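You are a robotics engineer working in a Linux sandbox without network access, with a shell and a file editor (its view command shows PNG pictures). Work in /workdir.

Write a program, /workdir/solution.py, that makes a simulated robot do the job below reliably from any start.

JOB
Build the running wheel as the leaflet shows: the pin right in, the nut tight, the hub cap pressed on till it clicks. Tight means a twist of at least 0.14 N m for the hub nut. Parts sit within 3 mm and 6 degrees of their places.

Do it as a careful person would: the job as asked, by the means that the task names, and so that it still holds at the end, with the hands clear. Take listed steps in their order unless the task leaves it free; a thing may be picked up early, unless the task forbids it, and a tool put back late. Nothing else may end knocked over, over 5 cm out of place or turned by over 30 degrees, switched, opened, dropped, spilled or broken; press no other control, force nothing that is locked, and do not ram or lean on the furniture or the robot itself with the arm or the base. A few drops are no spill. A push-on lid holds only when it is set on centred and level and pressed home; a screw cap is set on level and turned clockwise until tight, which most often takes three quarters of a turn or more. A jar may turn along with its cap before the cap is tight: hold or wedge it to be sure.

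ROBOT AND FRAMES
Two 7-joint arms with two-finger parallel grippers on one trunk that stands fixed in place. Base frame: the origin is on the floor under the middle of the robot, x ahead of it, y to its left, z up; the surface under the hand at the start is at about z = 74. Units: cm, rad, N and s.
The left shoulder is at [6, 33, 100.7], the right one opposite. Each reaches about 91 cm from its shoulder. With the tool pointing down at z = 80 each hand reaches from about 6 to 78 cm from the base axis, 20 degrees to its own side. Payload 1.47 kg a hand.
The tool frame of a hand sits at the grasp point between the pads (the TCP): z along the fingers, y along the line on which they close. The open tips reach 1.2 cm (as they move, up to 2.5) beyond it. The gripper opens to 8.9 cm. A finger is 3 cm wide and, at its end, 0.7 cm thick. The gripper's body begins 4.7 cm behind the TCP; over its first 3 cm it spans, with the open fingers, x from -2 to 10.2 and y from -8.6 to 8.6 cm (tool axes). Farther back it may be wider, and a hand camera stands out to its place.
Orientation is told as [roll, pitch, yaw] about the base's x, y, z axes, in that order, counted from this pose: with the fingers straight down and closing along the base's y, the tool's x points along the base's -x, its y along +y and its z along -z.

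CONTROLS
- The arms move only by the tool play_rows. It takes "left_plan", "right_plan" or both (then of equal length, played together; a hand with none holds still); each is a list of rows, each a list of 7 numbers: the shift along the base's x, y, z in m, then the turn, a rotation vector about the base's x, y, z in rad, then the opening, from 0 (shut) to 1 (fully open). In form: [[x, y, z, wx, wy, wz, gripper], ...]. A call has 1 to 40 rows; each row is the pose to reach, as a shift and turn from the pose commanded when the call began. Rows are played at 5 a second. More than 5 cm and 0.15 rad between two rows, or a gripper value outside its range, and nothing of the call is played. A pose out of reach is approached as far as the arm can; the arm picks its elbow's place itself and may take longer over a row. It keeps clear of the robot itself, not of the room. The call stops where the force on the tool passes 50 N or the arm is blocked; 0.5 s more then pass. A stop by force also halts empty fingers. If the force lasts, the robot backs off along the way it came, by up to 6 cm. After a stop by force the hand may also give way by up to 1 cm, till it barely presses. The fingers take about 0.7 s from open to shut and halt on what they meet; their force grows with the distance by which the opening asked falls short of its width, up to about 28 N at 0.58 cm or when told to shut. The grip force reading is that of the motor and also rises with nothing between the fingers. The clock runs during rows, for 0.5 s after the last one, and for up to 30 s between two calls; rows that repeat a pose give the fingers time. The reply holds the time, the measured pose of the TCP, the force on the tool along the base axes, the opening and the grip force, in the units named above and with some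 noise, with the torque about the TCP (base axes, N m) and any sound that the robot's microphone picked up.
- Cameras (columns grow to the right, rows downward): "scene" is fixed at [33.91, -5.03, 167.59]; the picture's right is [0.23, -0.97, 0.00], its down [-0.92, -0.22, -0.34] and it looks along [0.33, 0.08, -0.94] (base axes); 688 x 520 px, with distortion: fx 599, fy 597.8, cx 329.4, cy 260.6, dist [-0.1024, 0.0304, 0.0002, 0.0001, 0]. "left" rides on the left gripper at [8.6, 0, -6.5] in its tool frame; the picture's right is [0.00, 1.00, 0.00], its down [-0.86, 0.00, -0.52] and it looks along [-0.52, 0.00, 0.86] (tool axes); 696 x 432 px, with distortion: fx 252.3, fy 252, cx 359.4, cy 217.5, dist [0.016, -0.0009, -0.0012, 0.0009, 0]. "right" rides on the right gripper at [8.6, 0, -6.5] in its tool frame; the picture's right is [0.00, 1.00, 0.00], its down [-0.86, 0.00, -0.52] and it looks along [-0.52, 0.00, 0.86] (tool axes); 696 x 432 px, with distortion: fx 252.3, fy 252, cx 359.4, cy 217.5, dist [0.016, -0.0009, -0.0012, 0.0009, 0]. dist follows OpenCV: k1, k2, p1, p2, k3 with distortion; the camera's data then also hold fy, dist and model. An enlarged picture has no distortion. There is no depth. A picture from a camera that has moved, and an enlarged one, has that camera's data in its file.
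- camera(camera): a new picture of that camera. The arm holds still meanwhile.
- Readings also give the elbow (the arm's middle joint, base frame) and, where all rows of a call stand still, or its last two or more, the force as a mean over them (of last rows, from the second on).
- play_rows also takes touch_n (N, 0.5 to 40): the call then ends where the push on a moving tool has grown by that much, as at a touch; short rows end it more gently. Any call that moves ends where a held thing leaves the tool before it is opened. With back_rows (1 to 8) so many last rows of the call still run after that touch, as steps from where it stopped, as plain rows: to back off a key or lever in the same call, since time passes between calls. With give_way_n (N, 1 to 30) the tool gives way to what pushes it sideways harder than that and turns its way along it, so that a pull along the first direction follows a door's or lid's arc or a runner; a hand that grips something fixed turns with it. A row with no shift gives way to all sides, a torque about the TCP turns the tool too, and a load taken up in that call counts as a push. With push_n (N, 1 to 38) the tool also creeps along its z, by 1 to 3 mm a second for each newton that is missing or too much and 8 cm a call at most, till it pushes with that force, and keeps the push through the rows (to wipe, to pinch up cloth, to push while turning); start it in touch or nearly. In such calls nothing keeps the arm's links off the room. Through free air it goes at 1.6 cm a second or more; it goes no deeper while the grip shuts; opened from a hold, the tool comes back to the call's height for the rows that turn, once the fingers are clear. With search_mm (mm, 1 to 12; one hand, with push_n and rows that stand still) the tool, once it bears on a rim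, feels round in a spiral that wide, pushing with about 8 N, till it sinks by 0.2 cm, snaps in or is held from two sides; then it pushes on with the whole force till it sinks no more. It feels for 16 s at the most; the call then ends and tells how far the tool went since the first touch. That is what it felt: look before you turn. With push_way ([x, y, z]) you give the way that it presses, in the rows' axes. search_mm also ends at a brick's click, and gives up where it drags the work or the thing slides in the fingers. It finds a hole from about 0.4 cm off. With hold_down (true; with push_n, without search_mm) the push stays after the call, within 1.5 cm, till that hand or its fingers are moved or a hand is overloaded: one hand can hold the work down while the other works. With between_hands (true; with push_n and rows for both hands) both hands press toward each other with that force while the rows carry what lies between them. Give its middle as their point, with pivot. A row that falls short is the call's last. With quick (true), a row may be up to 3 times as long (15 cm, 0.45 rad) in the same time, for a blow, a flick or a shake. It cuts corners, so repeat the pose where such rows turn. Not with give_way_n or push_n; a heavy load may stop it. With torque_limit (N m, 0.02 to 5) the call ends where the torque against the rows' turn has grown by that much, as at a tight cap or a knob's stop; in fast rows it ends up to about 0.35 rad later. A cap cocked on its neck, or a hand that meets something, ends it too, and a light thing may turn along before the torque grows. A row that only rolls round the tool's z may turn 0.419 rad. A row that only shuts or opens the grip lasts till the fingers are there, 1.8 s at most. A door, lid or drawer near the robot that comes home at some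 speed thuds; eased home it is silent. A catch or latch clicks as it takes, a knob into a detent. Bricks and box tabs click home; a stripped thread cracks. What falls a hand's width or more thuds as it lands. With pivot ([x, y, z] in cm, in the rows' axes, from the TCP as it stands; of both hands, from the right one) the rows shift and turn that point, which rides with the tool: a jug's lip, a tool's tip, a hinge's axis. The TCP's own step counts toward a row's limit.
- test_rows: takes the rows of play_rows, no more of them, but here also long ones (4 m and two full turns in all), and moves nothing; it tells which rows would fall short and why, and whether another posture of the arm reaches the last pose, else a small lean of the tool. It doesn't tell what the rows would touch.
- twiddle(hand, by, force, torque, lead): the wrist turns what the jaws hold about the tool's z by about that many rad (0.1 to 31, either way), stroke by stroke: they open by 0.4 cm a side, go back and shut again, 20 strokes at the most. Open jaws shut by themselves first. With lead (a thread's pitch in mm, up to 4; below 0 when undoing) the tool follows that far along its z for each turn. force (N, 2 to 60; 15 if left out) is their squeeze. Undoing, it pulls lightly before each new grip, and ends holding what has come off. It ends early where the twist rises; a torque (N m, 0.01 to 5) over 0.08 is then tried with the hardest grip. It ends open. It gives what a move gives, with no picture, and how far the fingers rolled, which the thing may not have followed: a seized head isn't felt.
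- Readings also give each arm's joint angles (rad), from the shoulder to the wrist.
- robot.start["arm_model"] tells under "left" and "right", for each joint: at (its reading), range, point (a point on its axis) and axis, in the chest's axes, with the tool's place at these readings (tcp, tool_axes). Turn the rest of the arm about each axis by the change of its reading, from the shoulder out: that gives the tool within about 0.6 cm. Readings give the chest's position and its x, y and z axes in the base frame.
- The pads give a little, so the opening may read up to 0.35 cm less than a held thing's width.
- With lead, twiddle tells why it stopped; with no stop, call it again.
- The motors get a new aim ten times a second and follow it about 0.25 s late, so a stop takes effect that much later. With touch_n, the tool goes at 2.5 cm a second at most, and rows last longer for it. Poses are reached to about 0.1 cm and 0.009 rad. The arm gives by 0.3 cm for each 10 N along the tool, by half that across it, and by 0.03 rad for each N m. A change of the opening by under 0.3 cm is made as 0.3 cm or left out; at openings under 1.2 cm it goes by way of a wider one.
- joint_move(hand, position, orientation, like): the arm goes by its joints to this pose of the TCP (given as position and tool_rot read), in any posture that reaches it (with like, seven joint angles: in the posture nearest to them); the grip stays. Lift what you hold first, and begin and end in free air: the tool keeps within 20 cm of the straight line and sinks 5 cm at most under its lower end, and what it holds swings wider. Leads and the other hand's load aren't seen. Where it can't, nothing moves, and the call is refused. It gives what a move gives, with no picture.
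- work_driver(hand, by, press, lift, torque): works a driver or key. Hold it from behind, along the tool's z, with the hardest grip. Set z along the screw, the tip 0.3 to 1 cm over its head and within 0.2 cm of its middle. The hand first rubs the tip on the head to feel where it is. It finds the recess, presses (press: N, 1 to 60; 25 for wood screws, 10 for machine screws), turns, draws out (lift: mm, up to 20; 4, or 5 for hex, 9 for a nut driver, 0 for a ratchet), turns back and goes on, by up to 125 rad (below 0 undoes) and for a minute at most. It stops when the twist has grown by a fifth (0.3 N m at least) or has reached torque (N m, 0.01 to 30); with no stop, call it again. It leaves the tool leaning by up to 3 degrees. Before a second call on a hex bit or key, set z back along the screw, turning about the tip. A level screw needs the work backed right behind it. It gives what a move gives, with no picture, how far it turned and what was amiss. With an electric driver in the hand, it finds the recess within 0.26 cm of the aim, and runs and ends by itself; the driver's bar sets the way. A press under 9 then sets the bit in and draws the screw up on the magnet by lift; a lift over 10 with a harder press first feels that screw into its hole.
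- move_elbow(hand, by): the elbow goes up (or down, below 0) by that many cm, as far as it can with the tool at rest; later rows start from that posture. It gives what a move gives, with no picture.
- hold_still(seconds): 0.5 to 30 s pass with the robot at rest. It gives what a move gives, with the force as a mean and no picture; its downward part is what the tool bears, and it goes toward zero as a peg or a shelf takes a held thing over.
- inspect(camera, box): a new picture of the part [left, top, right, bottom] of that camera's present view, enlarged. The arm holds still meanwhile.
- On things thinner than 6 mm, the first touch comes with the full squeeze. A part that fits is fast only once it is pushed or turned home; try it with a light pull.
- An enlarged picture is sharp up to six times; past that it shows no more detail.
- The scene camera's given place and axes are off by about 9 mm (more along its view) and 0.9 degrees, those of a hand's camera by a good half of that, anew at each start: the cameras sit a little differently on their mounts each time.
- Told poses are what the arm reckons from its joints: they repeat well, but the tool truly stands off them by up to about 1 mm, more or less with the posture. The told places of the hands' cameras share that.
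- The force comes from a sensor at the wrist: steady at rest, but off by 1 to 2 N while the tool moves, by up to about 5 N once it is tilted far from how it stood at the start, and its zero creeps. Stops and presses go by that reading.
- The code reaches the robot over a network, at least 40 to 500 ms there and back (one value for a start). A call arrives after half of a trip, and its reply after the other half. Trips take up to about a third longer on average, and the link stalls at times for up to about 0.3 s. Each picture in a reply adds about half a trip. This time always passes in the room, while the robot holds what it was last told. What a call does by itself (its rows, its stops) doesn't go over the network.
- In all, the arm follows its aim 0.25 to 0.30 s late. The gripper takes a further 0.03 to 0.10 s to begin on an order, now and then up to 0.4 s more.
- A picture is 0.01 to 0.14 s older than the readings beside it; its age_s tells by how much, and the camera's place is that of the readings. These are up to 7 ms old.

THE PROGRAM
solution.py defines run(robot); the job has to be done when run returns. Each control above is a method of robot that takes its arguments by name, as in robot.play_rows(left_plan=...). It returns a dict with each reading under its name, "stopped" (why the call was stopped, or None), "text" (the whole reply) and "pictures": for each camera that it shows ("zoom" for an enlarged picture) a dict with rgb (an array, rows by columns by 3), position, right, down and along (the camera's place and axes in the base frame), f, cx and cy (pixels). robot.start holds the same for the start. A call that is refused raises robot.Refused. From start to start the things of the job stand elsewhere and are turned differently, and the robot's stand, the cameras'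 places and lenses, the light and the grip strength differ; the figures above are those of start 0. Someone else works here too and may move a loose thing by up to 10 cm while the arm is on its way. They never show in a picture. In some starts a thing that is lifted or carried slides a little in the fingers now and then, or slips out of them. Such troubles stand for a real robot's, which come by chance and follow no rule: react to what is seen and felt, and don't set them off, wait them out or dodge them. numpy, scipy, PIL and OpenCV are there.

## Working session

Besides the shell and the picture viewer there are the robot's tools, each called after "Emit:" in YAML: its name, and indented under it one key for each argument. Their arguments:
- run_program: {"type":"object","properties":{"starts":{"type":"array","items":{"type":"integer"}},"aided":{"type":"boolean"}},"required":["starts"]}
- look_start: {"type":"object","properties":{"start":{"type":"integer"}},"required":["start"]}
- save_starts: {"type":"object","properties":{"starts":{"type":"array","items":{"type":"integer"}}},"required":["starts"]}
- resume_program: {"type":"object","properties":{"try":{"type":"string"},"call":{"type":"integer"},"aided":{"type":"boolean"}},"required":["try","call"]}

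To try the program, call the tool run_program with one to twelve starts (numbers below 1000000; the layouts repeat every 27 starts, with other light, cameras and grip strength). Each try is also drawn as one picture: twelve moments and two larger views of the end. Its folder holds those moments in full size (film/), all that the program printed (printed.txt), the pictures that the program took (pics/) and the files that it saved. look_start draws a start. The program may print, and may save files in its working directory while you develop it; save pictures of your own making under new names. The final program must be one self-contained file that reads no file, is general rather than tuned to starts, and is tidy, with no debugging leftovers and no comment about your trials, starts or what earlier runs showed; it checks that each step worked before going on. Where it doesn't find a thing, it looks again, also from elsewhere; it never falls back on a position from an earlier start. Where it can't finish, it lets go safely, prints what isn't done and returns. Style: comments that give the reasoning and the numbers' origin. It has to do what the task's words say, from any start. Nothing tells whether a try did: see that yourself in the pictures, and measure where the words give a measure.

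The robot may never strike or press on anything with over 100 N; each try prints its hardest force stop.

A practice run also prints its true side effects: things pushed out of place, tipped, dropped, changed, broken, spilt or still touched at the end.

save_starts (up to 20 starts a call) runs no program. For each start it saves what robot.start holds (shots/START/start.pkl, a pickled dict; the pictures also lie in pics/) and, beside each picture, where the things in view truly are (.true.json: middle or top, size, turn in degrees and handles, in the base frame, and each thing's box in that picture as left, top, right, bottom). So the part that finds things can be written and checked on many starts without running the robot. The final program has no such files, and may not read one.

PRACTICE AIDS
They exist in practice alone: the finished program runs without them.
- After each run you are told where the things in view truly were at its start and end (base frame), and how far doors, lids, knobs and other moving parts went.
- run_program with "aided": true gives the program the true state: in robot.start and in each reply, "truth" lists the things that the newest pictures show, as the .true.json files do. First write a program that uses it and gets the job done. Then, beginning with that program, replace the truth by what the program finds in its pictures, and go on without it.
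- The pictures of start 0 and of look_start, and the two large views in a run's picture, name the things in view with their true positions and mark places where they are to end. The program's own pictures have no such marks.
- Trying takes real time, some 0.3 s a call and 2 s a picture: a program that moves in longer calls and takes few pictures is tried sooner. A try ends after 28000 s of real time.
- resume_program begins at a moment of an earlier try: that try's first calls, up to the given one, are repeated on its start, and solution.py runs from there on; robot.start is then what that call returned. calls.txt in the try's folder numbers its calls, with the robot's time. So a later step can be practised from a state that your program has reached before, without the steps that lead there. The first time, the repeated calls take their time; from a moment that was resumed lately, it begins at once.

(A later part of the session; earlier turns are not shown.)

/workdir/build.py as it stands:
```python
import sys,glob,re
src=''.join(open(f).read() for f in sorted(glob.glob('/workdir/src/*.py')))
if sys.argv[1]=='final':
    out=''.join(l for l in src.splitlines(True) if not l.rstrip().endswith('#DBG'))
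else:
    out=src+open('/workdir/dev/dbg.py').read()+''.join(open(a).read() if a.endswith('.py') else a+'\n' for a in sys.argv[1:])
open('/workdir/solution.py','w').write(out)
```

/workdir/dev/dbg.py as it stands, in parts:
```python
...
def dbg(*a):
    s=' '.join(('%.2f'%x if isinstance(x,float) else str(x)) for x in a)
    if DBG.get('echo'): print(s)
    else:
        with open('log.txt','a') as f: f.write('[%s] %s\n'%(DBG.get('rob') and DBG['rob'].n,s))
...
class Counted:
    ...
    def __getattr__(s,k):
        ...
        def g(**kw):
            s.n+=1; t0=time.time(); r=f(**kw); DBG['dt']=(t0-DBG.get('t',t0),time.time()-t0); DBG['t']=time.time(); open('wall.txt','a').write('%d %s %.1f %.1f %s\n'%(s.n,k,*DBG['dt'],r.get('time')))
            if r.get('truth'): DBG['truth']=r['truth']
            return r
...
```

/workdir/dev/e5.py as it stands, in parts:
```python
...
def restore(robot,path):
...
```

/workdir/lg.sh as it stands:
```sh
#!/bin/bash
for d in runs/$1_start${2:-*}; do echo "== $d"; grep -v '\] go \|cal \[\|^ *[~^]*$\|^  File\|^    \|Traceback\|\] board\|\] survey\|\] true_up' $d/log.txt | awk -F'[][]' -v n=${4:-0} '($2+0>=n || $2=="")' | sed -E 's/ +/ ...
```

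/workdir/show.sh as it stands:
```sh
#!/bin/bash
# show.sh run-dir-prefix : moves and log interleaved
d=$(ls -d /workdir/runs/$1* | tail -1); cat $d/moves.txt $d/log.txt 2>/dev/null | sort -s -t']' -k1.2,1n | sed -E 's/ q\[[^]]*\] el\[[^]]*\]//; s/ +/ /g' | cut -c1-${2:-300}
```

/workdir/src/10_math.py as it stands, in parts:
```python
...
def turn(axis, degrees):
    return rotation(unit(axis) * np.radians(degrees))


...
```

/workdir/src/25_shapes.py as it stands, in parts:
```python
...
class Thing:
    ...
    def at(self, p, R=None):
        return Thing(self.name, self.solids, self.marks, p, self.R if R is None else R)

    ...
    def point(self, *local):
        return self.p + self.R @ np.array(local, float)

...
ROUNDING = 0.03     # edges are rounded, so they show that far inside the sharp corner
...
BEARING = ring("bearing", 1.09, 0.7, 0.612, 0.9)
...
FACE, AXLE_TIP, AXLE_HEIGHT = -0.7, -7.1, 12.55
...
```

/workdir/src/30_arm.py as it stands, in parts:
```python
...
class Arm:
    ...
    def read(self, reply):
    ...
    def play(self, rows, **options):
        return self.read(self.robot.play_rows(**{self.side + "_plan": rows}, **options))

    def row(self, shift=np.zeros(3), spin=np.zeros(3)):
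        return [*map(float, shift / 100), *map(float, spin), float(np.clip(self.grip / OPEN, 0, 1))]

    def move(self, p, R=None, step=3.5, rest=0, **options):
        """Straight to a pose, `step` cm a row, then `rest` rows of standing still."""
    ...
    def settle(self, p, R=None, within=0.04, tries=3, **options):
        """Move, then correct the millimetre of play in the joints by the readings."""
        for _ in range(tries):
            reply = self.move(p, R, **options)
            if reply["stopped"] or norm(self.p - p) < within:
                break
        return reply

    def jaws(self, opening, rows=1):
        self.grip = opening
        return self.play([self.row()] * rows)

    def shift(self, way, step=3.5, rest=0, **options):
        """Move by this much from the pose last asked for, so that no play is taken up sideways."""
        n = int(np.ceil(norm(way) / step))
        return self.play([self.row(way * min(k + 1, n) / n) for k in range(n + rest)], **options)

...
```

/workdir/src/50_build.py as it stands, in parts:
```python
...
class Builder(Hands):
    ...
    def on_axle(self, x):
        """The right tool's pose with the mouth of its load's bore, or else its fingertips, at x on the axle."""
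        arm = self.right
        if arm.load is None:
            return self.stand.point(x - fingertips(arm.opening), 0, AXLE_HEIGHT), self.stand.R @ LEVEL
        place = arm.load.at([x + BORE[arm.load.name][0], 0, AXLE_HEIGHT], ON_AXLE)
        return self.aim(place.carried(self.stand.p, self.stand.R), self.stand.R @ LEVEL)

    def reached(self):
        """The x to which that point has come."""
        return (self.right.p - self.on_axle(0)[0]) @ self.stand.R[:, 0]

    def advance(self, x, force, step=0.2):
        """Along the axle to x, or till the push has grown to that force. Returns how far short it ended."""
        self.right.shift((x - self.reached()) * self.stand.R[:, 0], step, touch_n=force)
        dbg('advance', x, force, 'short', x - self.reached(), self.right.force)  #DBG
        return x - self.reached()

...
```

View /workdir/v/a.png

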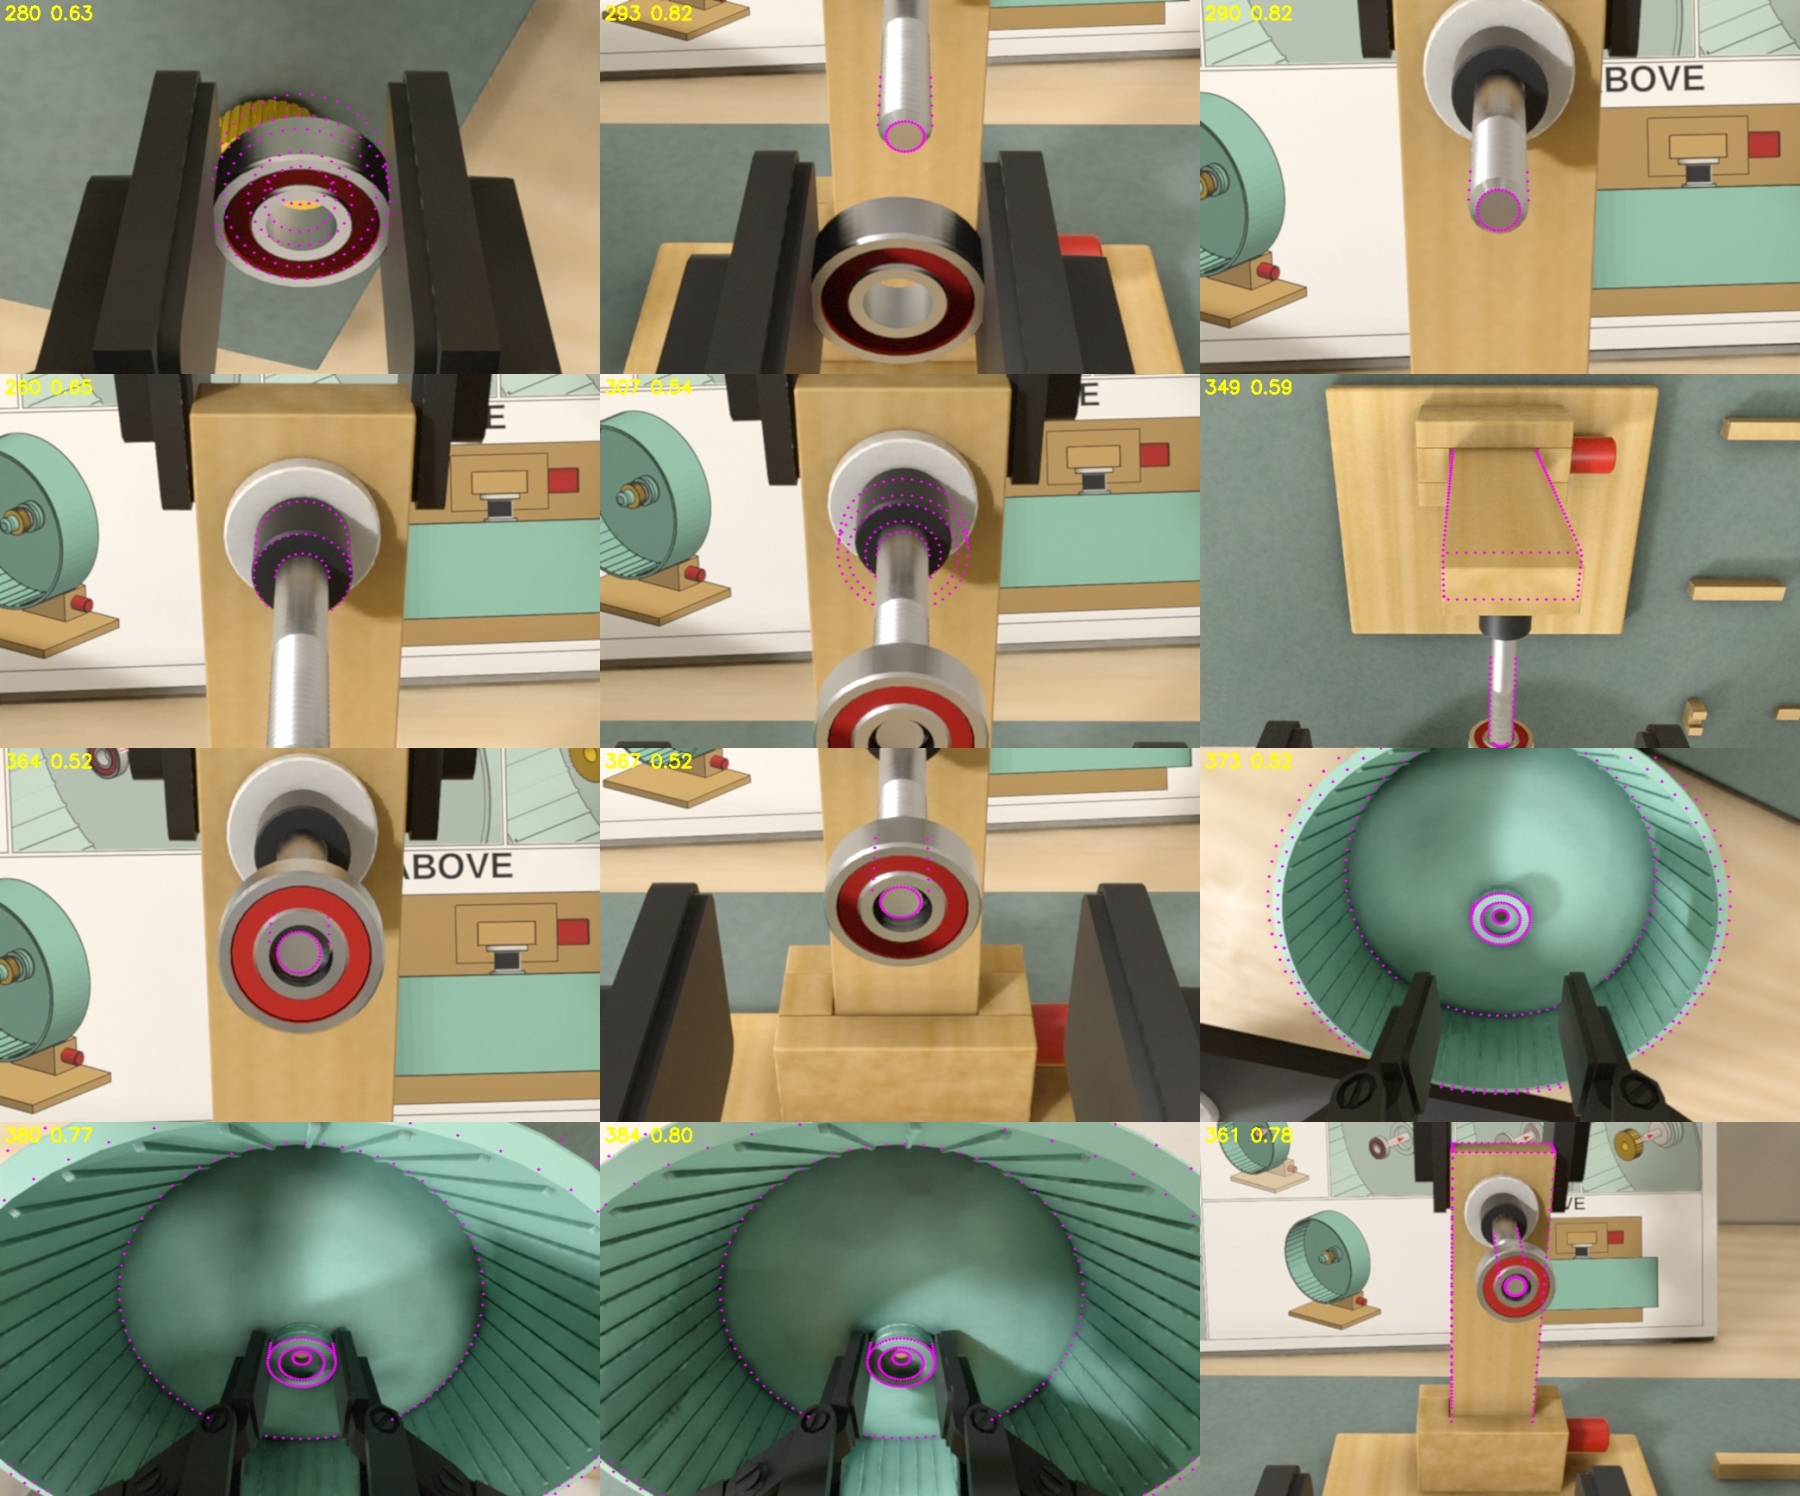

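```bash
cd /workdir; ./show.sh 029_start4 300 | sed -n '/^\[27[3-9]\]/p' | cut -c1-200; ./show.sh 029_start4 300 | sed -n '/^\[38[5-7]\]/p' | cut -c1-250; ls runs | tr '\n' ' '; grep -l bearing runs/01*/*.txt | head -20; grep -h "ball bearing" runs/01[1-9]*/{log,printed}.txt 2>/dev/null | cut -c1-200 | head -12; ./lg.sh 027 32 170 285 | head -30
```

```text
[273] above bearing [ 64.52 -23.73 76.06] tilt 0.0 yaw 8.0 share 0.80 err [ 0.02 -0.03 0.06] (true tilt 0 yaw -90.0)
[274] 423.6 r p[ 64.56 -23.72 81.45] z[-0. -0. -1.] y[ 0.34 -0.94 0. ] op 3.56 F[-0.3 -0.9 -0.2] T[ 0.15 -0.03 0.01] 
[275] 425.9 r p[ 64.53 -23.7 78.01] z[-0. 0. -1.] y[ 0.34 -0.94 -0. ] op 3.56 F[-0.4 -0.7 -0.4] T[ 0.11 -0.05 0.01] 
[276] 427.4 r p[ 64.46 -23.71 77.97] z[-0.01 0. -1. ] y[ 0.34 -0.94 -0. ] op 2.16 F[-0.28 -1.09 -0.15] T[ 0.16 -0.02 0.01] 
[277] 428.8 r p[ 64.51 -23.7 79.49] z[-0. 0. -1.] y[ 0.34 -0.94 -0. ] op 2.16 F[-0.6 -1.5 -0.3] T[ 0.22 -0.08 0.01] 
[278] 430.3 r p[ 64.48 -23.69 85.95] z[-0.01 0. -1. ] y[ 0.34 -0.94 -0. ] op 2.12 F[-0.2 -1. -0.5] T[ 0.16 -0.02 0.01] 
[279] 431.6 r p[ 64.49 -23.7 85.96] z[-0.01 0. -1. ] y[ 0.34 -0.94 -0. ] op 2.12 F[-0.39 -1.14 -0.37] T[ 0.19 -0.07 0.01] 
[385] 607.0 r p[58.17 4. 88.6 ] z[ 1. 0. -0.02] y[ 0. -1. 0.01] op 3.40 F[-1.2 -0.2 -3.8] T[ 0.01 -0.23 0.05] 
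[386] 608.6 r p[58.65 4.01 88.62] z[ 1. 0. -0.02] y[ 0. -1. 0.01] op 3.40 F[-1.5 -0.8 -3.6] T[ 0.01 -0.27 0.08] stopped in row 5 (right hand): the force on the tool changed by as much as was asked; the commanded pose now lies on the row's line, as fa
[386] advance -5.60 4 short 1.51 [-1.5 -0.8 -3.6]
[387] 626.1 r p[59.33 4.34 88.67] z[ 1. 0.01 -0.02] y[ 0.01 -1. 0.01] op 3.40 F[-8.73 -1.6 -3.3 ] T[ 0.03 -0.22 -0.05] the right tool went since the first touch: [0.58, 0.24, 0.04]
[387] search 0.66 [-8.73 -1.6 -3.3 ] None
[387] Traceback (most recent call last):
[387] wall 831.19
003_start0 004_start0 005_start0 006_start0 007_start0 008_start0 008_start1 008_start2 008_start4 009_start0 010_start0 011_start0 012_start0 013_start0 014_start0 015_start0 016_start0 017_start0 018_start15 018_start3 019_start0 020_start27 020_start32 020_start41 020_start42 020_start43 020_start53 022_start27 022_start32 022_start42 022_start53 023_start32 024_start27 024_start32 024_start4 024_start7 025_start32 025_start4 025_start7 026_start32 026_start4 026_start7 027_start32 027_start4 027_start7 028_start4 029_start4 runs/015_start0/log.txt
runs/018_start15/log.txt
runs/018_start3/log.txt
[120]    T ball bearing [61.6, 9.3, 88.4] -89.00 91 [87.3, 89.6]
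[120]    T ball bearing [64.6, -18.7, 76.0] -90.00 0 [75.7, 76.4]
[10] saw 10 ball bearing [ 64.5 -12.2  76. ] 0
[12] saw 12 ball bearing [ 64.5 -12.2  76. ] 0
[10] saw 10 ball bearing [64.5 -7.2 76. ] 0
[12] saw 12 ball bearing [64.5 -7.2 76. ] 0
== runs/027_start32
[290] load bearing [-0.38 0.01 2.33] moved [-0.33 0.01 0.34] turned [ 0.16 -2.04 0. ] share 0.85 op 2.16 n 10
[291] refused it found no way there; nothing moved
[298] load bearing [-0.37 0.01 2.32] moved [ 0.01 -0. -0.01] turned [ 0.07 -0.54 0. ] share 0.98 op 2.16 n 1
[298] tip [ 0.14 -0.08 0.23] 0.60 [61.2 9.17 88.84]
[302] entered 0.27 [-0.1 -0.7 -0.6]
[309] load bearing [-0.37 0.01 2.33] moved [-0. 0. 0.01] turned [ 0.07 -0.01 0. ] share 0.95 op 2.16 n 1
[309] tip [0.19 0.16 0.14] 0.57 [61.39 9.33 88.97]
[312] entered 0.12 [-0.2 -0.4 -0.6]
[319] load bearing [-0.36 0.01 2.31] moved [ 0.01 0. -0.01] turned [ 0.08 -0.67 0. ] share 0.92 op 2.16 n 1
[319] tip [0.02 0.5 0.49] 0.43 [61.41 9.83 89.47]
[319] TROUBLE the axle's tip was not seen
[326] load bearing [-0.35 0.01 2.3 ] moved [ 0.01 0. -0.01] turned [0.1 0.11 0. ] share 0.95 op 2.16 n 1
[326] tip [-0.2 0.19 0.05] 0.70 [61.18 9.52 89.02]
[330] entered 0.31 [-0.1 -0.9 -0.7]
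[337] load bearing [-0.34 0.01 2.29] moved [ 0.02 0. -0.01] turned [ 0.1 -0.44 0.01] share 0.93 op 2.16 n 1
[337] tip [ 0.12 -0.12 0.24] 0.81 [61.31 9.4 89.26]
[341] entered 0.17 [ 0. -0.6 -0.6]
[348] load bearing [-0.33 0.01 2.28] moved [ 0.01 0. -0.01] turned [ 0.08 -0.83 0. ] share 0.92 op 2.16 n 1
[348] tip [0.1 0.45 0.32] 0.49 [61.41 9.85 89.59]
[348] TROUBLE the axle's tip was not seen
[355] load bearing [-0.31 0.01 2.25] moved [ 0.02 -0. -0.03] turned [ 0.03 -0.08 0. ] share 0.92 op 2.16 n 1
[355] tip [0.19 0.47 0.3 ] 0.56 [61.49 9.87 89.56]
[359] entered 1.15 [-1.7 0.1 2.2]
[360] slid 2.89 [-2. -0.7 2.4]
[364] home -1.51 [-0.6 0.5 2.1]
[368] seen [-0.45 0.01 0.01] 0.56
[370] T wheel upright [65.0, 9.3, 83.2] -90.00 90
[370] T ball bearing [59.6, 9.5, 77.0] -81.00 90
[370] T ball bearing [64.5, -18.7, 76.0] -90.00 0
```

```bash
cd /workdir; grep -n -i "bearing" runs/015_start0/log.txt | head -5; sed -n '/^\[10[5-9]\]/,$p' runs/015_start0/log.txt | cut -c1-260 | head -30; ls runs/016_start0 runs/017_start0; cut -c1-260 runs/016_start0/log.txt | head -50; cut -c1-260 runs/017_start0/log.txt | head -40
```

```text
5:[120]    T ball bearing [61.6, 9.3, 88.4] -89.00 91 [87.3, 89.6]
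6:[120]    T ball bearing [64.6, -18.7, 76.0] -90.00 0 [75.7, 76.4]
runs/016_start0:
calls.txt
film
film.png
log.txt
moves.txt
pics
printed.txt
solution.py
v148.pkl

runs/017_start0:
calls.txt
film
film.png
log.txt
moves.txt
pics
printed.txt
solution.py
v097.pkl
v101.pkl
v107.pkl
v113.pkl
v119.pkl
v122.pkl
[114] offset 0 0.10
[118] offset 0 0.20
[122] offset 0.10 0
[126] offset 0.10 0.10
[130] offset 0.10 -0.10
[134] offset 0 -0.10
[138] offset 0 -0.20
[142] offset -0.10 0
[102]    T wheel upright [65.3, 9.2, 83.2] -90.00 90 [75.9, 90.5]
[102]    T nylon washer [62.2, 9.1, 88.5] -90.00 91 [87.2, 89.7]
[102]    T nylon washer [70.6, -18.7, 75.9] -90.00 0 [75.7, 76.1]
[108]    T wheel upright [65.4, 9.1, 83.2] -90.00 90 [75.9, 90.5]
[108]    T nylon washer [63.2, 9.1, 88.4] -90.00 91 [87.2, 89.7]
[108]    T nylon washer [70.6, -18.7, 75.9] -90.00 0 [75.7, 76.1]
[114]    T wheel upright [65.4, 9.1, 83.2] -90.00 90 [75.9, 90.5]
[114]    T nylon washer [64.5, 9.1, 88.5] -90.00 91 [87.2, 89.7]
[114]    T nylon washer [70.6, -18.7, 75.9] -90.00 0 [75.7, 76.1]
[120]    T wheel upright [65.4, 9.1, 83.2] -90.00 90 [75.9, 90.5]
[120]    T nylon washer [65.6, 9.1, 88.5] -90.00 91 [87.2, 89.7]
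[120]    T nylon washer [70.6, -18.7, 75.9] -90.00 0 [75.7, 76.1]
[123]    T wheel upright [65.4, 9.1, 83.2] -90.00 90 [75.9, 90.5]
[123]    T nylon washer [66.0, 9.1, 88.5] -90.00 91 [87.2, 89.7]
[123]    T nylon washer [70.6, -18.7, 75.9] -90.00 0 [75.7, 76.1]
```

```bash
cd /workdir; sed -n '/^\[11[0-9]\]/,$p' runs/015_start0/moves.txt | sed 's/ T\[[^]]*\] q\[[^]]*\] el\[[^]]*\]//' | cut -c1-170 | head -14; echo; sed -n '/^\[11[0-9]\]/,$p' runs/016_start0/moves.txt | sed 's/ T\[[^]]*\] q\[[^]]*\] el\[[^]]*\]//; s/z\[[^]]*\] y\[[^]]*\]//' | cut -c1-130 | head -36; sed -n '/^def run/,$p' runs/016_start0/solution.py
```

```text
[110] 162.7 r p[ 64.41 -12.24  90.04] z[ 0. -0. -1.] y[ 0. -1.  0.] op 2.20 F[ 0.3  0.4 -0.3] 
[111] 166.9 r p[50.93  9.2  88.39] z[ 1.  0. -0.] y[ 0. -1.  0.] op 2.20 F[-0.5  0.   0.3] 
[112] 168.1 r p[57.5   9.17 88.33] z[ 1. -0. -0.] y[-0. -1.  0.] op 2.20 F[-0.8  0.6  0.5] 
[113] 169.6 r p[58.58  9.22 88.46] z[ 1. -0.  0.] y[-0. -1. -0.] op 2.20 F[-0.9 -0.1  0.5] 
[115] 171.9 r p[59.31  9.26 88.33] z[ 1. -0.  0.] y[-0. -1. -0.] op 2.20 F[-3.17 -0.42  1.6 ] 
[116] 174.4 r p[60.21  9.46 88.39] z[1.   0.01 0.  ] y[ 0.01 -1.    0.  ] op 2.20 F[-16.84  -4.99   5.96] 
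[117] 175.8 r p[61.06  9.23 88.38] z[1. 0. 0.] y[ 0. -1. -0.] op 3.15 F[-3.1  -0.52  1.49] 
[118] 177.2 r p[51.06  9.18 88.39] z[1.   0.01 0.  ] y[ 0.01 -1.    0.  ] op 3.15 F[-0.5  0.5  0.6] 

[114] 168.8 r p[58.53  9.21 88.37]  op 2.20 F[-0.6  0.4  0.4] 4.28 times; it has an f, cx and cy of its own
[114] 168.8 l p[68.68  9.17 90.65]  op 3.60 F[-0.7  1.6 20.9] 4.28 times; it has an f, cx and cy of its own
[115] 170.1 r p[57.9   9.25 88.48]  op 2.20 F[-0.5 -0.1  0.3] 
[116] 171.5 r p[58.6   9.23 88.51]  op 2.20 F[-0.4  0.2  0.3] 
[117] 173.9 r p[59.3   9.21 88.43]  op 2.20 F[-0.3  0.1 -0.4] stopped in row 8 (right hand): the force on the tool changed by as m
[118] 175.0 r p[58.59  9.19 88.58]  op 2.20 F[-0.6  0.   0.2] 
[119] 176.1 r p[57.87  9.27 88.51]  op 2.20 F[-0.5  0.3  0.5] 
[120] 177.6 r p[58.58  9.14 88.59]  op 2.20 F[-0.5  0.1  0.6] 
[121] 179.9 r p[59.11  9.21 88.59]  op 2.20 F[-1.3  0.1  0.8] stopped in row 8 (right hand): the force on the tool changed by as m
[122] 181.0 r p[58.56  9.22 88.51]  op 2.20 F[-0.4  0.1  0.5] 
[123] 182.1 r p[57.94  9.34 88.42]  op 2.20 F[-0.5  0.   0.5] 
[124] 183.3 r p[58.51  9.21 88.36]  op 2.20 F[-0.4  0.2  0.5] 
[125] 185.6 r p[59.24  9.29 88.38]  op 2.20 F[-0.6  0.3  0.5] stopped in row 8 (right hand): the force on the tool changed by as m
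[126] 186.9 r p[58.51  9.3  88.36]  op 2.20 F[-0.5  0.   0.4] 
[127] 188.0 r p[57.89  9.31 88.45]  op 2.20 F[-0.2  0.5  0.2] 
[128] 189.4 r p[58.58  9.26 88.5 ]  op 2.20 F[-0.6  0.2  0.1] 
[129] 191.6 r p[59.13  9.34 88.47]  op 2.20 F[-1.2  0.3  0.5] stopped in row 7 (right hand): the force on the tool changed by as m
[130] 192.7 r p[58.55  9.25 88.52]  op 2.20 F[-0.5  0.2  0.3] 
[131] 193.8 r p[57.91  9.38 88.2 ]  op 2.20 F[-0.3  0.1  0.6] 
[132] 195.3 r p[58.57  9.25 88.24]  op 2.20 F[-0.5  0.1  0.6] 
[133] 197.6 r p[59.13  9.35 88.36]  op 2.20 F[-0.5  0.3  0.7] stopped in row 7 (right hand): the force on the tool changed by as m
[134] 198.7 r p[58.54  9.27 88.13]  op 2.20 F[-0.5  0.   0.6] 
[135] 199.8 r p[57.93  9.18 88.36]  op 2.20 F[-0.3  0.1  0.2] 
[136] 201.2 r p[58.55  9.23 88.25]  op 2.20 F[-0.7 -0.2  0.7] 
[137] 203.5 r p[59.2   9.2  88.31]  op 2.20 F[-0.4 -0.1  0.5] stopped in row 8 (right hand): the force on the tool changed by as m
[138] 204.6 r p[58.6   9.25 88.21]  op 2.20 F[-0.4  0.   0.6] 
[139] 205.8 r p[57.94  9.22 88.15]  op 2.20 F[-0.2  0.3  0.4] 
[140] 207.0 r p[58.53  9.17 88.22]  op 2.20 F[-0.7  0.2  0.6] 
[141] 209.4 r p[59.22  9.2  88.26]  op 2.20 F[-1.4 -0.5  1.4] stopped in row 8 (right hand): the force on the tool changed by as m
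[142] 210.5 r p[58.57  9.27 88.11]  op 2.20 F[-0.4  0.1  0.4] 
[143] 211.7 r p[57.92  9.11 88.38]  op 2.20 F[-0.4  0.3  0.5] 
[144] 213.0 r p[58.51  9.06 88.34]  op 2.20 F[-0.6  0.4  0.6] 
[145] 215.5 r p[59.31  9.12 88.34]  op 2.20 F[-0.7  0.5 -0.4] stopped in row 9 (right hand): the force on the tool changed by as m
[146] 216.8 r p[58.61  9.12 88.39]  op 2.20 F[-0.4  0.3  0.7] 
[147] 234.5 r p[59.77  9.21 88.38]  op 2.20 F[-8.17  0.66  1.31] the right tool went since the first touch: [0.42, 0.04, -0.05]
def run(robot):
    robot,R,L=setup(robot,114); L.grip=R.grip=0
    p0=R.p.copy()
    for dy,dz in ((0,.1),(0,.2),(.1,0),(.1,.1),(.1,-.1),(0,-.1),(0,-.2),(-.1,0)):
        dbg('offset',dy,dz); o=np.array([0,dy,dz])
        R.move(p0+o-.6*X,LEVEL,step=.5); R.move(p0+o,LEVEL,step=.3)
        R.move(p0+o+2*X,LEVEL,step=.15,touch_n=5)
        R.move(p0+o,LEVEL,step=.4)
    R.play([R.row()]*20,push_n=8,search_mm=3); R.zoom(R.p+3*X,5)
```

```bash
cd /workdir
cat >> dev/e5.py <<'EOF'
def trr(b,*names):
    r=b.robot.camera(camera='right'); b.right.read(r) if 'right_position' in r else None
    dbg('   T',' ; '.join('%s %s %s %s'%(t['name'].split()[-1],t.get('centre'),t.get('yaw'),t.get('tilt')) for t in r['truth'] if any(n in t['name'] for n in names) and t['centre'][2]>80))
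EOF
cat > dev/e7.py <<'EOF'
def run(robot):
    t0=time.time(); b=restore(robot,'/workdir/runs/029_start4/s6.pkl'); a=b.right
    try:
        a.jaws(1.15); a.move(*b.on_axle(AXLE_TIP-1),step=2); b.advance(AXLE_TIP+.3,3)
        def rep(w):
            dbg(w,b.reached()-AXLE_TIP,a.force,a.torque); trr(b,'bearing','washer')
        rep('touch')
        piv=list(map(float,2.5*a.R[:,2]))
        a.play([a.row(spin=np.radians(3)*np.array([0,np.sin(t),np.cos(t)])) for t in np.arange(0,12.6,.7)]+[a.row()],push_n=5,pivot=piv); rep('wiggle5')
        for f in 9,13,18,24,30:
            if b.reached()-AXLE_TIP>3.5: break
            a.play([a.row()]*8,push_n=f); rep('push%d'%f)
        a.shift(-2*X,1); rep('back')
    except Exception: dbg(traceback.format_exc()); print('EXC')
    dbg('wall',time.time()-t0)
EOF
python3 build.py dev/e5.py dev/e7.py
```

```text
(no output)
```

Emit:
resume_program:
  try: "029_start4"
  call: 309
  aided: true

```text
start 4: the program ran to its end; ended at 514 s after 12 calls; force stops 0; side effects: runner bearing1 is still touched; picture: runs/030_start4/film.png
truly, at the start (base frame, cm): wheel upright middle [63.7, -9.2, 79.8], turned -90.0 degrees; locking pin middle [51.8, -11.3, 76.1], turned -90.0 degrees; nylon washer middle [70.5, -17.2, 75.9], turned -90.0 degrees; nylon washer middle [70.5, -23.7, 75.9], turned -90.0 degrees; axle spacer middle [74.7, 0.2, 75.5], turned 60.0 degrees; ball bearing middle [64.5, -17.2, 76.0], turned -90.0 degrees; ball bearing middle [64.5, -23.7, 76.0], turned -90.0 degrees; wheel drum middle [67.1, 24.8, 78.0], turned -13.0 degrees; hub nut middle [56.9, -25.4, 75.6], turned -4.0 degrees; hub cap middle [44.9, -23.8, 74.8], turned 96.0 degrees; wheel foot middle [64.0, 4.3,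 77.1], turned -90.0 degrees; running wheel work board middle [63.0, 4.3, 75.1], turned -90.0 degrees
truly, at the end (base frame, cm): wheel upright middle [66.0, 4.2, 84.5], turned -88.0 degrees; locking pin middle [67.6, 3.2, 78.3], turned -88.0 degrees; nylon washer middle [69.8, 4.3, 88.9], turned -91.0 degrees; nylon washer middle [70.6, -23.7, 75.9], turned -90.0 degrees; axle spacer middle [69.0, 4.3, 89.1], turned -60.0 degrees; ball bearing middle [64.5, -17.2, 76.0], turned -90.0 degrees; ball bearing middle [64.0, 4.2, 90.6], turned -93.0 degrees; wheel drum middle [67.1, 24.8, 78.0], turned -13.0 degrees; hub nut middle [57.0, -25.4, 75.6], turned -4.0 degrees; hub cap middle [44.9, -23.8, 74.8], turned 96.0 degrees; wheel foot middle [63.5, 4.2, 78.8], turned -88.0 degrees; running wheel work board middle [63.0, 4.3, 75.1], turned -90.0 degrees; leaflet middle [91.1, 10.0, 87.3], turned -86.0 degrees
```

```bash
cd /workdir; grep -v "] go " runs/030_start4/log.txt | cut -c1-200; sed 's/ q\[[^]]*\] el\[[^]]*\]//' runs/030_start4/moves.txt | grep " r p" | cut -c1-250
```

```text
[312] advance -6.80 3 short 0.15 [-2.9  0.1 -0.8]
[312] touch 0.15 [-2.9  0.1 -0.8] [ 0.03 -0.33  0.1 ]
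[313]    T washer [67.9, 4.2, 88.5] -90.0 88 ; bearing [61.9, 4.2, 88.8] -91.0 87
[314] wiggle5 1.64 [-2.  -1.  -1.7] [ 0.02 -0.34  0.1 ]
[315]    T washer [69.4, 4.2, 88.8] -92.0 82 ; bearing [63.4, 4.2, 89.6] -92.0 82
[316] push9 3.21 [-1.96 -0.09 -1.06] [ 0.02 -0.26 -0.02]
[317]    T washer [70.9, 4.2, 88.9] -93.0 76 ; bearing [65.0, 4.2, 90.3] -94.0 77
[318] push13 5.73 [-1.38  0.05 -2.38] [ 0.01 -0.23  0.03]
[319]    T washer [71.6, 4.2, 88.8] -93.0 73 ; bearing [65.9, 4.2, 90.6] -94.0 74
[320] back 3.83 [-0.2 -0.5 -4.9] [ 0.01 -0.25  0.06]
[321]    T washer [69.8, 4.3, 88.9] -91.0 73 ; bearing [64.0, 4.2, 90.6] -93.0 74
[321] wall 57.18
[309] 494.1 r p[ 42.03 -19.98 103.01] z[ 0. -0. -1.] y[ 0. -1.  0.] op 4.52 F[-0.6 -0.7  0.1] T[ 0.11 -0.09  0.01] 
[310] 495.5 r p[ 42.03 -19.98 103.01] z[-0. -0. -1.] y[ 0. -1.  0.] op 1.12 F[-0.67 -0.79  0.02] T[ 0.12 -0.09  0.02] 
[311] 499.8 r p[57.81  4.14 88.61] z[ 1.    0.   -0.05] y[ 0. -1.  0.] op 1.12 F[-0.7 -0.8 -0.9] T[ 0.02 -0.15  0.12] 
[312] 502.0 r p[58.93  4.14 88.51] z[ 1.    0.01 -0.05] y[ 0.01 -1.    0.  ] op 1.12 F[-2.9  0.1 -0.8] T[ 0.03 -0.33  0.1 ] 
[314] 507.0 r p[60.42  4.11 88.41] z[ 1.    0.   -0.05] y[ 0.   -1.    0.01] op 1.12 F[-2.  -1.  -1.7] T[ 0.02 -0.34  0.1 ] 
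[316] 509.7 r p[61.99  4.13 88.35] z[ 1.    0.   -0.05] y[ 0.   -1.    0.01] op 1.12 F[-1.96 -0.09 -1.06] T[ 0.02 -0.26 -0.02] 
[318] 512.5 r p[64.5   4.13 88.18] z[ 1.    0.   -0.05] y[ 0.   -1.    0.01] op 1.12 F[-1.38  0.05 -2.38] T[ 0.01 -0.23  0.03] 
[320] 514.0 r p[62.6   4.09 88.19] z[ 1.    0.   -0.05] y[ 0.   -1.    0.01] op 1.15 F[-0.2 -0.5 -4.9] T[ 0.01 -0.25  0.06] 
```

```bash
cd /workdir; grep -n "^30[0-9] \|^31[0-4] " runs/029_start4/calls.txt | cut -c1-80; grep "^30[0-9] \|^31[0-4] " runs/029_start4/wall.txt
```

```text
300:300 482.6 s play_rows
301:301 483.8 s hold_still
302:302 484.1 s inspect
303:303 485.8 s play_rows
304:304 486.1 s camera
305:305 490.1 s joint_move
306:306 491.7 s play_rows
307:307 493.0 s play_rows
308:308 494.5 s play_rows
309:309 497.6 s joint_move
310:310 499.7 s joint_move
311:311 501.0 s hold_still
312:312 501.2 s inspect
313:313 504.8 s joint_move
314:314 506.1 s hold_still
300 play_rows 0.0 6.9 475.6
301 play_rows 0.0 5.9 477.0
302 play_rows 0.0 6.2 478.3
303 play_rows 0.0 8.4 480.0
304 play_rows 0.0 6.0 481.2
305 play_rows 0.0 7.5 482.6
306 hold_still 0.0 6.5 483.8
307 inspect 0.0 1.6 None
308 play_rows 0.1 8.5 485.8
309 camera 0.0 2.0 None
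310 joint_move 0.2 16.4 490.1
311 play_rows 0.0 4.1 491.7
312 play_rows 0.0 1.1 493.0
313 play_rows 0.0 1.3 494.5
314 joint_move 0.1 2.5 497.6
```

```bash
cd /workdir; python3 - <<'EOF'
s=open('dev/dbg.py').read()
s=s.replace("s.n+=1; t0=time.time(); r=f(**kw);","t0=time.time(); r=f(**kw); s.n+=1;")
open('dev/dbg.py','w').write(s)
EOF
python3 build.py dev/e5.py dev/e7.py
```

```text
(no output)
```

Emit:
resume_program:
  try: "029_start4"
  call: 304
  aided: true

```text
start 4: the program ran to its end; ended at 501 s after 18 calls; force stops 0; side effects: runner upright is still touched; runner bearing1 is still touched; picture: runs/031_start4/film.png
truly, at the start (base frame, cm): wheel upright middle [63.7, -9.2, 79.8], turned -90.0 degrees; locking pin middle [51.8, -11.3, 76.1], turned -90.0 degrees; nylon washer middle [70.5, -17.2, 75.9], turned -90.0 degrees; nylon washer middle [70.5, -23.7, 75.9], turned -90.0 degrees; axle spacer middle [74.7, 0.2, 75.5], turned 60.0 degrees; ball bearing middle [64.5, -17.2, 76.0], turned -90.0 degrees; ball bearing middle [64.5, -23.7, 76.0], turned -90.0 degrees; wheel drum middle [67.1, 24.8, 78.0], turned -13.0 degrees; hub nut middle [56.9, -25.4, 75.6], turned -4.0 degrees; hub cap middle [44.9, -23.8, 74.8], turned 96.0 degrees; wheel foot middle [64.0, 4.3, 77.1], turned -90.0 degrees; running wheel work board middle [63.0, 4.3, 75.1], turned -90.0 degrees
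truly, at the end (base frame, cm): wheel upright middle [65.5, 4.4, 83.2], turned -91.0 degrees; locking pin middle [68.7, 3.2, 77.7], turned -91.0 degrees; nylon washer middle [67.8, 4.4, 88.4], turned -91.0 degrees; nylon washer middle [70.6, -23.7, 75.9], turned -90.0 degrees; axle spacer middle [67.0, 4.4, 88.5], turned -91.0 degrees; ball bearing middle [64.6, -17.2, 76.0], turned -90.0 degrees; ball bearing middle [62.2, 4.5, 88.4], turned -89.0 degrees; wheel drum middle [67.1, 24.8, 78.0], turned -13.0 degrees; hub nut middle [57.0, -25.4, 75.6], turned -4.0 degrees; hub cap middle [44.9, -23.8, 74.8], turned 96.0 degrees; wheel foot middle [64.7, 4.4, 77.1], turned -91.0 degrees; running wheel work board middle [63.1, 4.3, 75.1], turned -90.0 degrees; leaflet middle [91.1, 10.0, 87.3], turned -86.0 degrees
```

```bash
cd /workdir; grep -v "] go " runs/031_start4/log.txt | cut -c1-200; sed 's/ q\[[^]]*\] el\[[^]]*\]//' runs/031_start4/moves.txt | grep " r p" | cut -c1-250
```

```text
[312] advance -6.80 3 short 0.67 [-0.5 -0.4 -1.5]
[312] touch -0.37 [-0.5 -0.4 -1.5] [ 0.02 -0.19  0.07]
[313]    T washer [67.5, 4.2, 88.5] -90.0 90 ; bearing [61.3, 4.2, 88.5] -90.0 89
[314] wiggle5 -0.18 [-5.6 -1.  -1.7] [ 0.02 -0.32  0.17]
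[315]    T washer [67.6, 4.2, 88.5] -90.0 89 ; bearing [61.5, 4.2, 88.5] -90.0 89
[316] push9 -0.14 [-8.48 -1.5  -0.16] [ 0.04 -0.38  0.12]
[317]    T washer [67.6, 4.2, 88.5] -90.0 89 ; bearing [61.5, 4.2, 88.6] -90.0 88
[318] push13 -0.04 [-12.63  -2.66   1.35] [ 0.   -0.42  0.06]
[319]    T washer [67.7, 4.3, 88.5] -90.0 89 ; bearing [61.6, 4.3, 88.6] -90.0 88
[320] push18 0.22 [-16.67  -3.34   3.21] [ 0.01 -0.44  0.  ]
[321]    T washer [67.9, 4.3, 88.5] -90.0 89 ; bearing [61.8, 4.4, 88.6] -90.0 88
[322] push24 0.45 [-22.35  -4.36   5.63] [ 0.02 -0.55 -0.04]
[323]    T washer [68.1, 4.4, 88.5] -91.0 88 ; bearing [62.1, 4.5, 88.7] -90.0 89
[324] push30 1.01 [-26.61  -5.04   7.53] [ 0.   -0.59 -0.1 ]
[325]    T washer [68.3, 4.5, 88.6] -91.0 88 ; bearing [62.7, 4.6, 88.8] -89.0 89
[326] back 0.49 [-0.9  0.2 -1.9] [ 0.02 -0.22  0.08]
[327]    T washer [67.8, 4.4, 88.4] -91.0 90 ; bearing [62.2, 4.5, 88.4] -89.0 91
[327] wall 100.17
[309] 474.9 r p[50.18  3.99 88.58] z[ 1.    0.01 -0.03] y[ 0.01 -1.    0.01] op 4.52 F[-0.4 -0.5 -2.1] T[ 0.02 -0.29  0.08] taken
[310] 476.4 r p[50.17  3.98 88.61] z[ 1.    0.01 -0.03] y[ 0.01 -1.    0.01] op 1.12 F[-0.55 -0.6  -2.  ] T[ 0.03 -0.28  0.1 ] 
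[311] 478.0 r p[57.83  4.21 88.52] z[ 1.   -0.   -0.05] y[-0.   -1.    0.01] op 1.12 F[-0.8 -0.4 -1.6] T[ 0.02 -0.22  0.08] 
[312] 479.9 r p[58.42  4.2  88.61] z[ 1.   -0.   -0.05] y[-0.   -1.    0.01] op 1.12 F[-0.5 -0.4 -1.5] T[ 0.02 -0.19  0.07] stopped in row 5 (right hand): the force on the tool changed by as much as was asked; the commanded pose now lies on the row's
[314] 484.8 r p[58.6   4.35 88.48] z[ 1.    0.   -0.04] y[ 0.   -1.    0.01] op 1.12 F[-5.6 -1.  -1.7] T[ 0.02 -0.32  0.17] 
[316] 487.4 r p[58.64  4.36 88.49] z[ 1.    0.   -0.04] y[ 0. -1.  0.] op 1.12 F[-8.48 -1.5  -0.16] T[ 0.04 -0.38  0.12] 
[318] 490.2 r p[58.74  4.43 88.5 ] z[ 1.    0.   -0.04] y[ 0.   -1.    0.01] op 1.15 F[-12.63  -2.66   1.35] T[ 0.   -0.42  0.06] 
[320] 493.0 r p[59.    4.55 88.53] z[ 1.    0.   -0.04] y[ 0. -1.  0.] op 1.15 F[-16.67  -3.34   3.21] T[ 0.01 -0.44  0.  ] 
[322] 495.7 r p[59.23  4.67 88.58] z[ 1.    0.   -0.04] y[ 0. -1.  0.] op 1.21 F[-22.35  -4.36   5.63] T[ 0.02 -0.55 -0.04] 
[324] 498.4 r p[59.8   4.79 88.65] z[ 1.    0.   -0.03] y[ 0. -1.  0.] op 1.21 F[-26.61  -5.04   7.53] T[ 0.   -0.59 -0.1 ] 
[326] 500.1 r p[59.27  4.2  88.36] z[ 1.   -0.   -0.04] y[-0.   -1.    0.01] op 1.12 F[-0.9  0.2 -1.9] T[ 0.02 -0.22  0.08] 
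```

```bash
cd /workdir; cat > dev/e7.py <<'EOF'
def run(robot):
    t0=time.time(); b=restore(robot,'/workdir/runs/029_start4/s6.pkl'); a=b.right
    try:
        tip=b.stand.point(AXLE_TIP,0,AXLE_HEIGHT); R=turn(Y,.5); b.stand=b.stand.at(tip-R@[AXLE_TIP,0,AXLE_HEIGHT],R)
        a.jaws(1.15); a.settle(*b.on_axle(AXLE_TIP-1),step=2); b.advance(AXLE_TIP+.3,3)
        def rep(w):
            dbg(w,b.reached()-AXLE_TIP,a.force,a.torque); trr(b,'bearing','washer')
        rep('touch')
        piv=list(map(float,2.5*a.R[:,2]))
        a.play([a.row(spin=np.radians(4)*np.sin(np.pi*t/39)*np.array([0,np.sin(t*.8),np.cos(t*.8)])) for t in range(40)],push_n=8,pivot=piv); rep('wiggle8')
        if b.reached()-AXLE_TIP<1:
            a.play([a.row(spin=np.radians(3)*np.sin(np.pi*t/24)*np.array([0,np.sin(t*.8),np.cos(t*.8)])) for t in range(25)],push_n=16,pivot=piv); rep('wiggle16')
        for k in range(12):
            if b.reached()-AXLE_TIP>4.6: break
            r=a.shift(.5*X,.25,rest=2); rep('step')
            if a.force[0]<-34: break
        a.shift(-2*X,1); rep('back')
    except Exception: dbg(traceback.format_exc()); print('EXC')
    dbg('wall',time.time()-t0)
EOF
python3 build.py dev/e5.py dev/e7.py
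```

```text
(no output)
```

Emit:
resume_program:
  try: "029_start4"
  call: 304
  aided: true

```text
start 4: the program ran to its end; ended at 519 s after 32 calls; force stops 0; side effects: runner upright is still touched; runner bearing1 is still touched; picture: runs/032_start4/film.png
truly, at the start (base frame, cm): wheel upright middle [63.7, -9.2, 79.8], turned -90.0 degrees; locking pin middle [51.8, -11.3, 76.1], turned -90.0 degrees; nylon washer middle [70.5, -17.2, 75.9], turned -90.0 degrees; nylon washer middle [70.5, -23.7, 75.9], turned -90.0 degrees; axle spacer middle [74.7, 0.2, 75.5], turned 60.0 degrees; ball bearing middle [64.5, -17.2, 76.0], turned -90.0 degrees; ball bearing middle [64.5, -23.7, 76.0], turned -90.0 degrees; wheel drum middle [67.1, 24.8, 78.0], turned -13.0 degrees; hub nut middle [56.9, -25.4, 75.6], turned -4.0 degrees; hub cap middle [44.9, -23.8, 74.8], turned 96.0 degrees; wheel foot middle [64.0, 4.3, 77.1], turned -90.0 degrees; running wheel work board middle [63.0, 4.3, 75.1], turned -90.0 degrees
truly, at the end (base frame, cm): wheel upright middle [65.8, 4.6, 83.2], turned -91.0 degrees; locking pin middle [69.0, 3.4, 77.8], turned -91.0 degrees; nylon washer middle [68.0, 4.5, 88.5], turned -91.0 degrees; nylon washer middle [70.6, -23.7, 75.9], turned -90.0 degrees; axle spacer middle [67.2, 4.5, 88.5], turned -93.0 degrees; ball bearing middle [64.6, -17.2, 76.0], turned -90.0 degrees; ball bearing middle [65.9, 4.5, 88.4], turned -89.0 degrees; wheel drum middle [67.2, 24.8, 78.0], turned -13.0 degrees; hub nut middle [57.0, -25.4, 75.6], turned -4.0 degrees; hub cap middle [44.9, -23.8, 74.8], turned 96.0 degrees; wheel foot middle [65.0, 4.7, 77.1], turned -91.0 degrees; running wheel work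 board middle [63.1, 4.3, 75.1], turned -90.0 degrees; leaflet middle [91.1, 10.0, 87.3], turned -86.0 degrees
```

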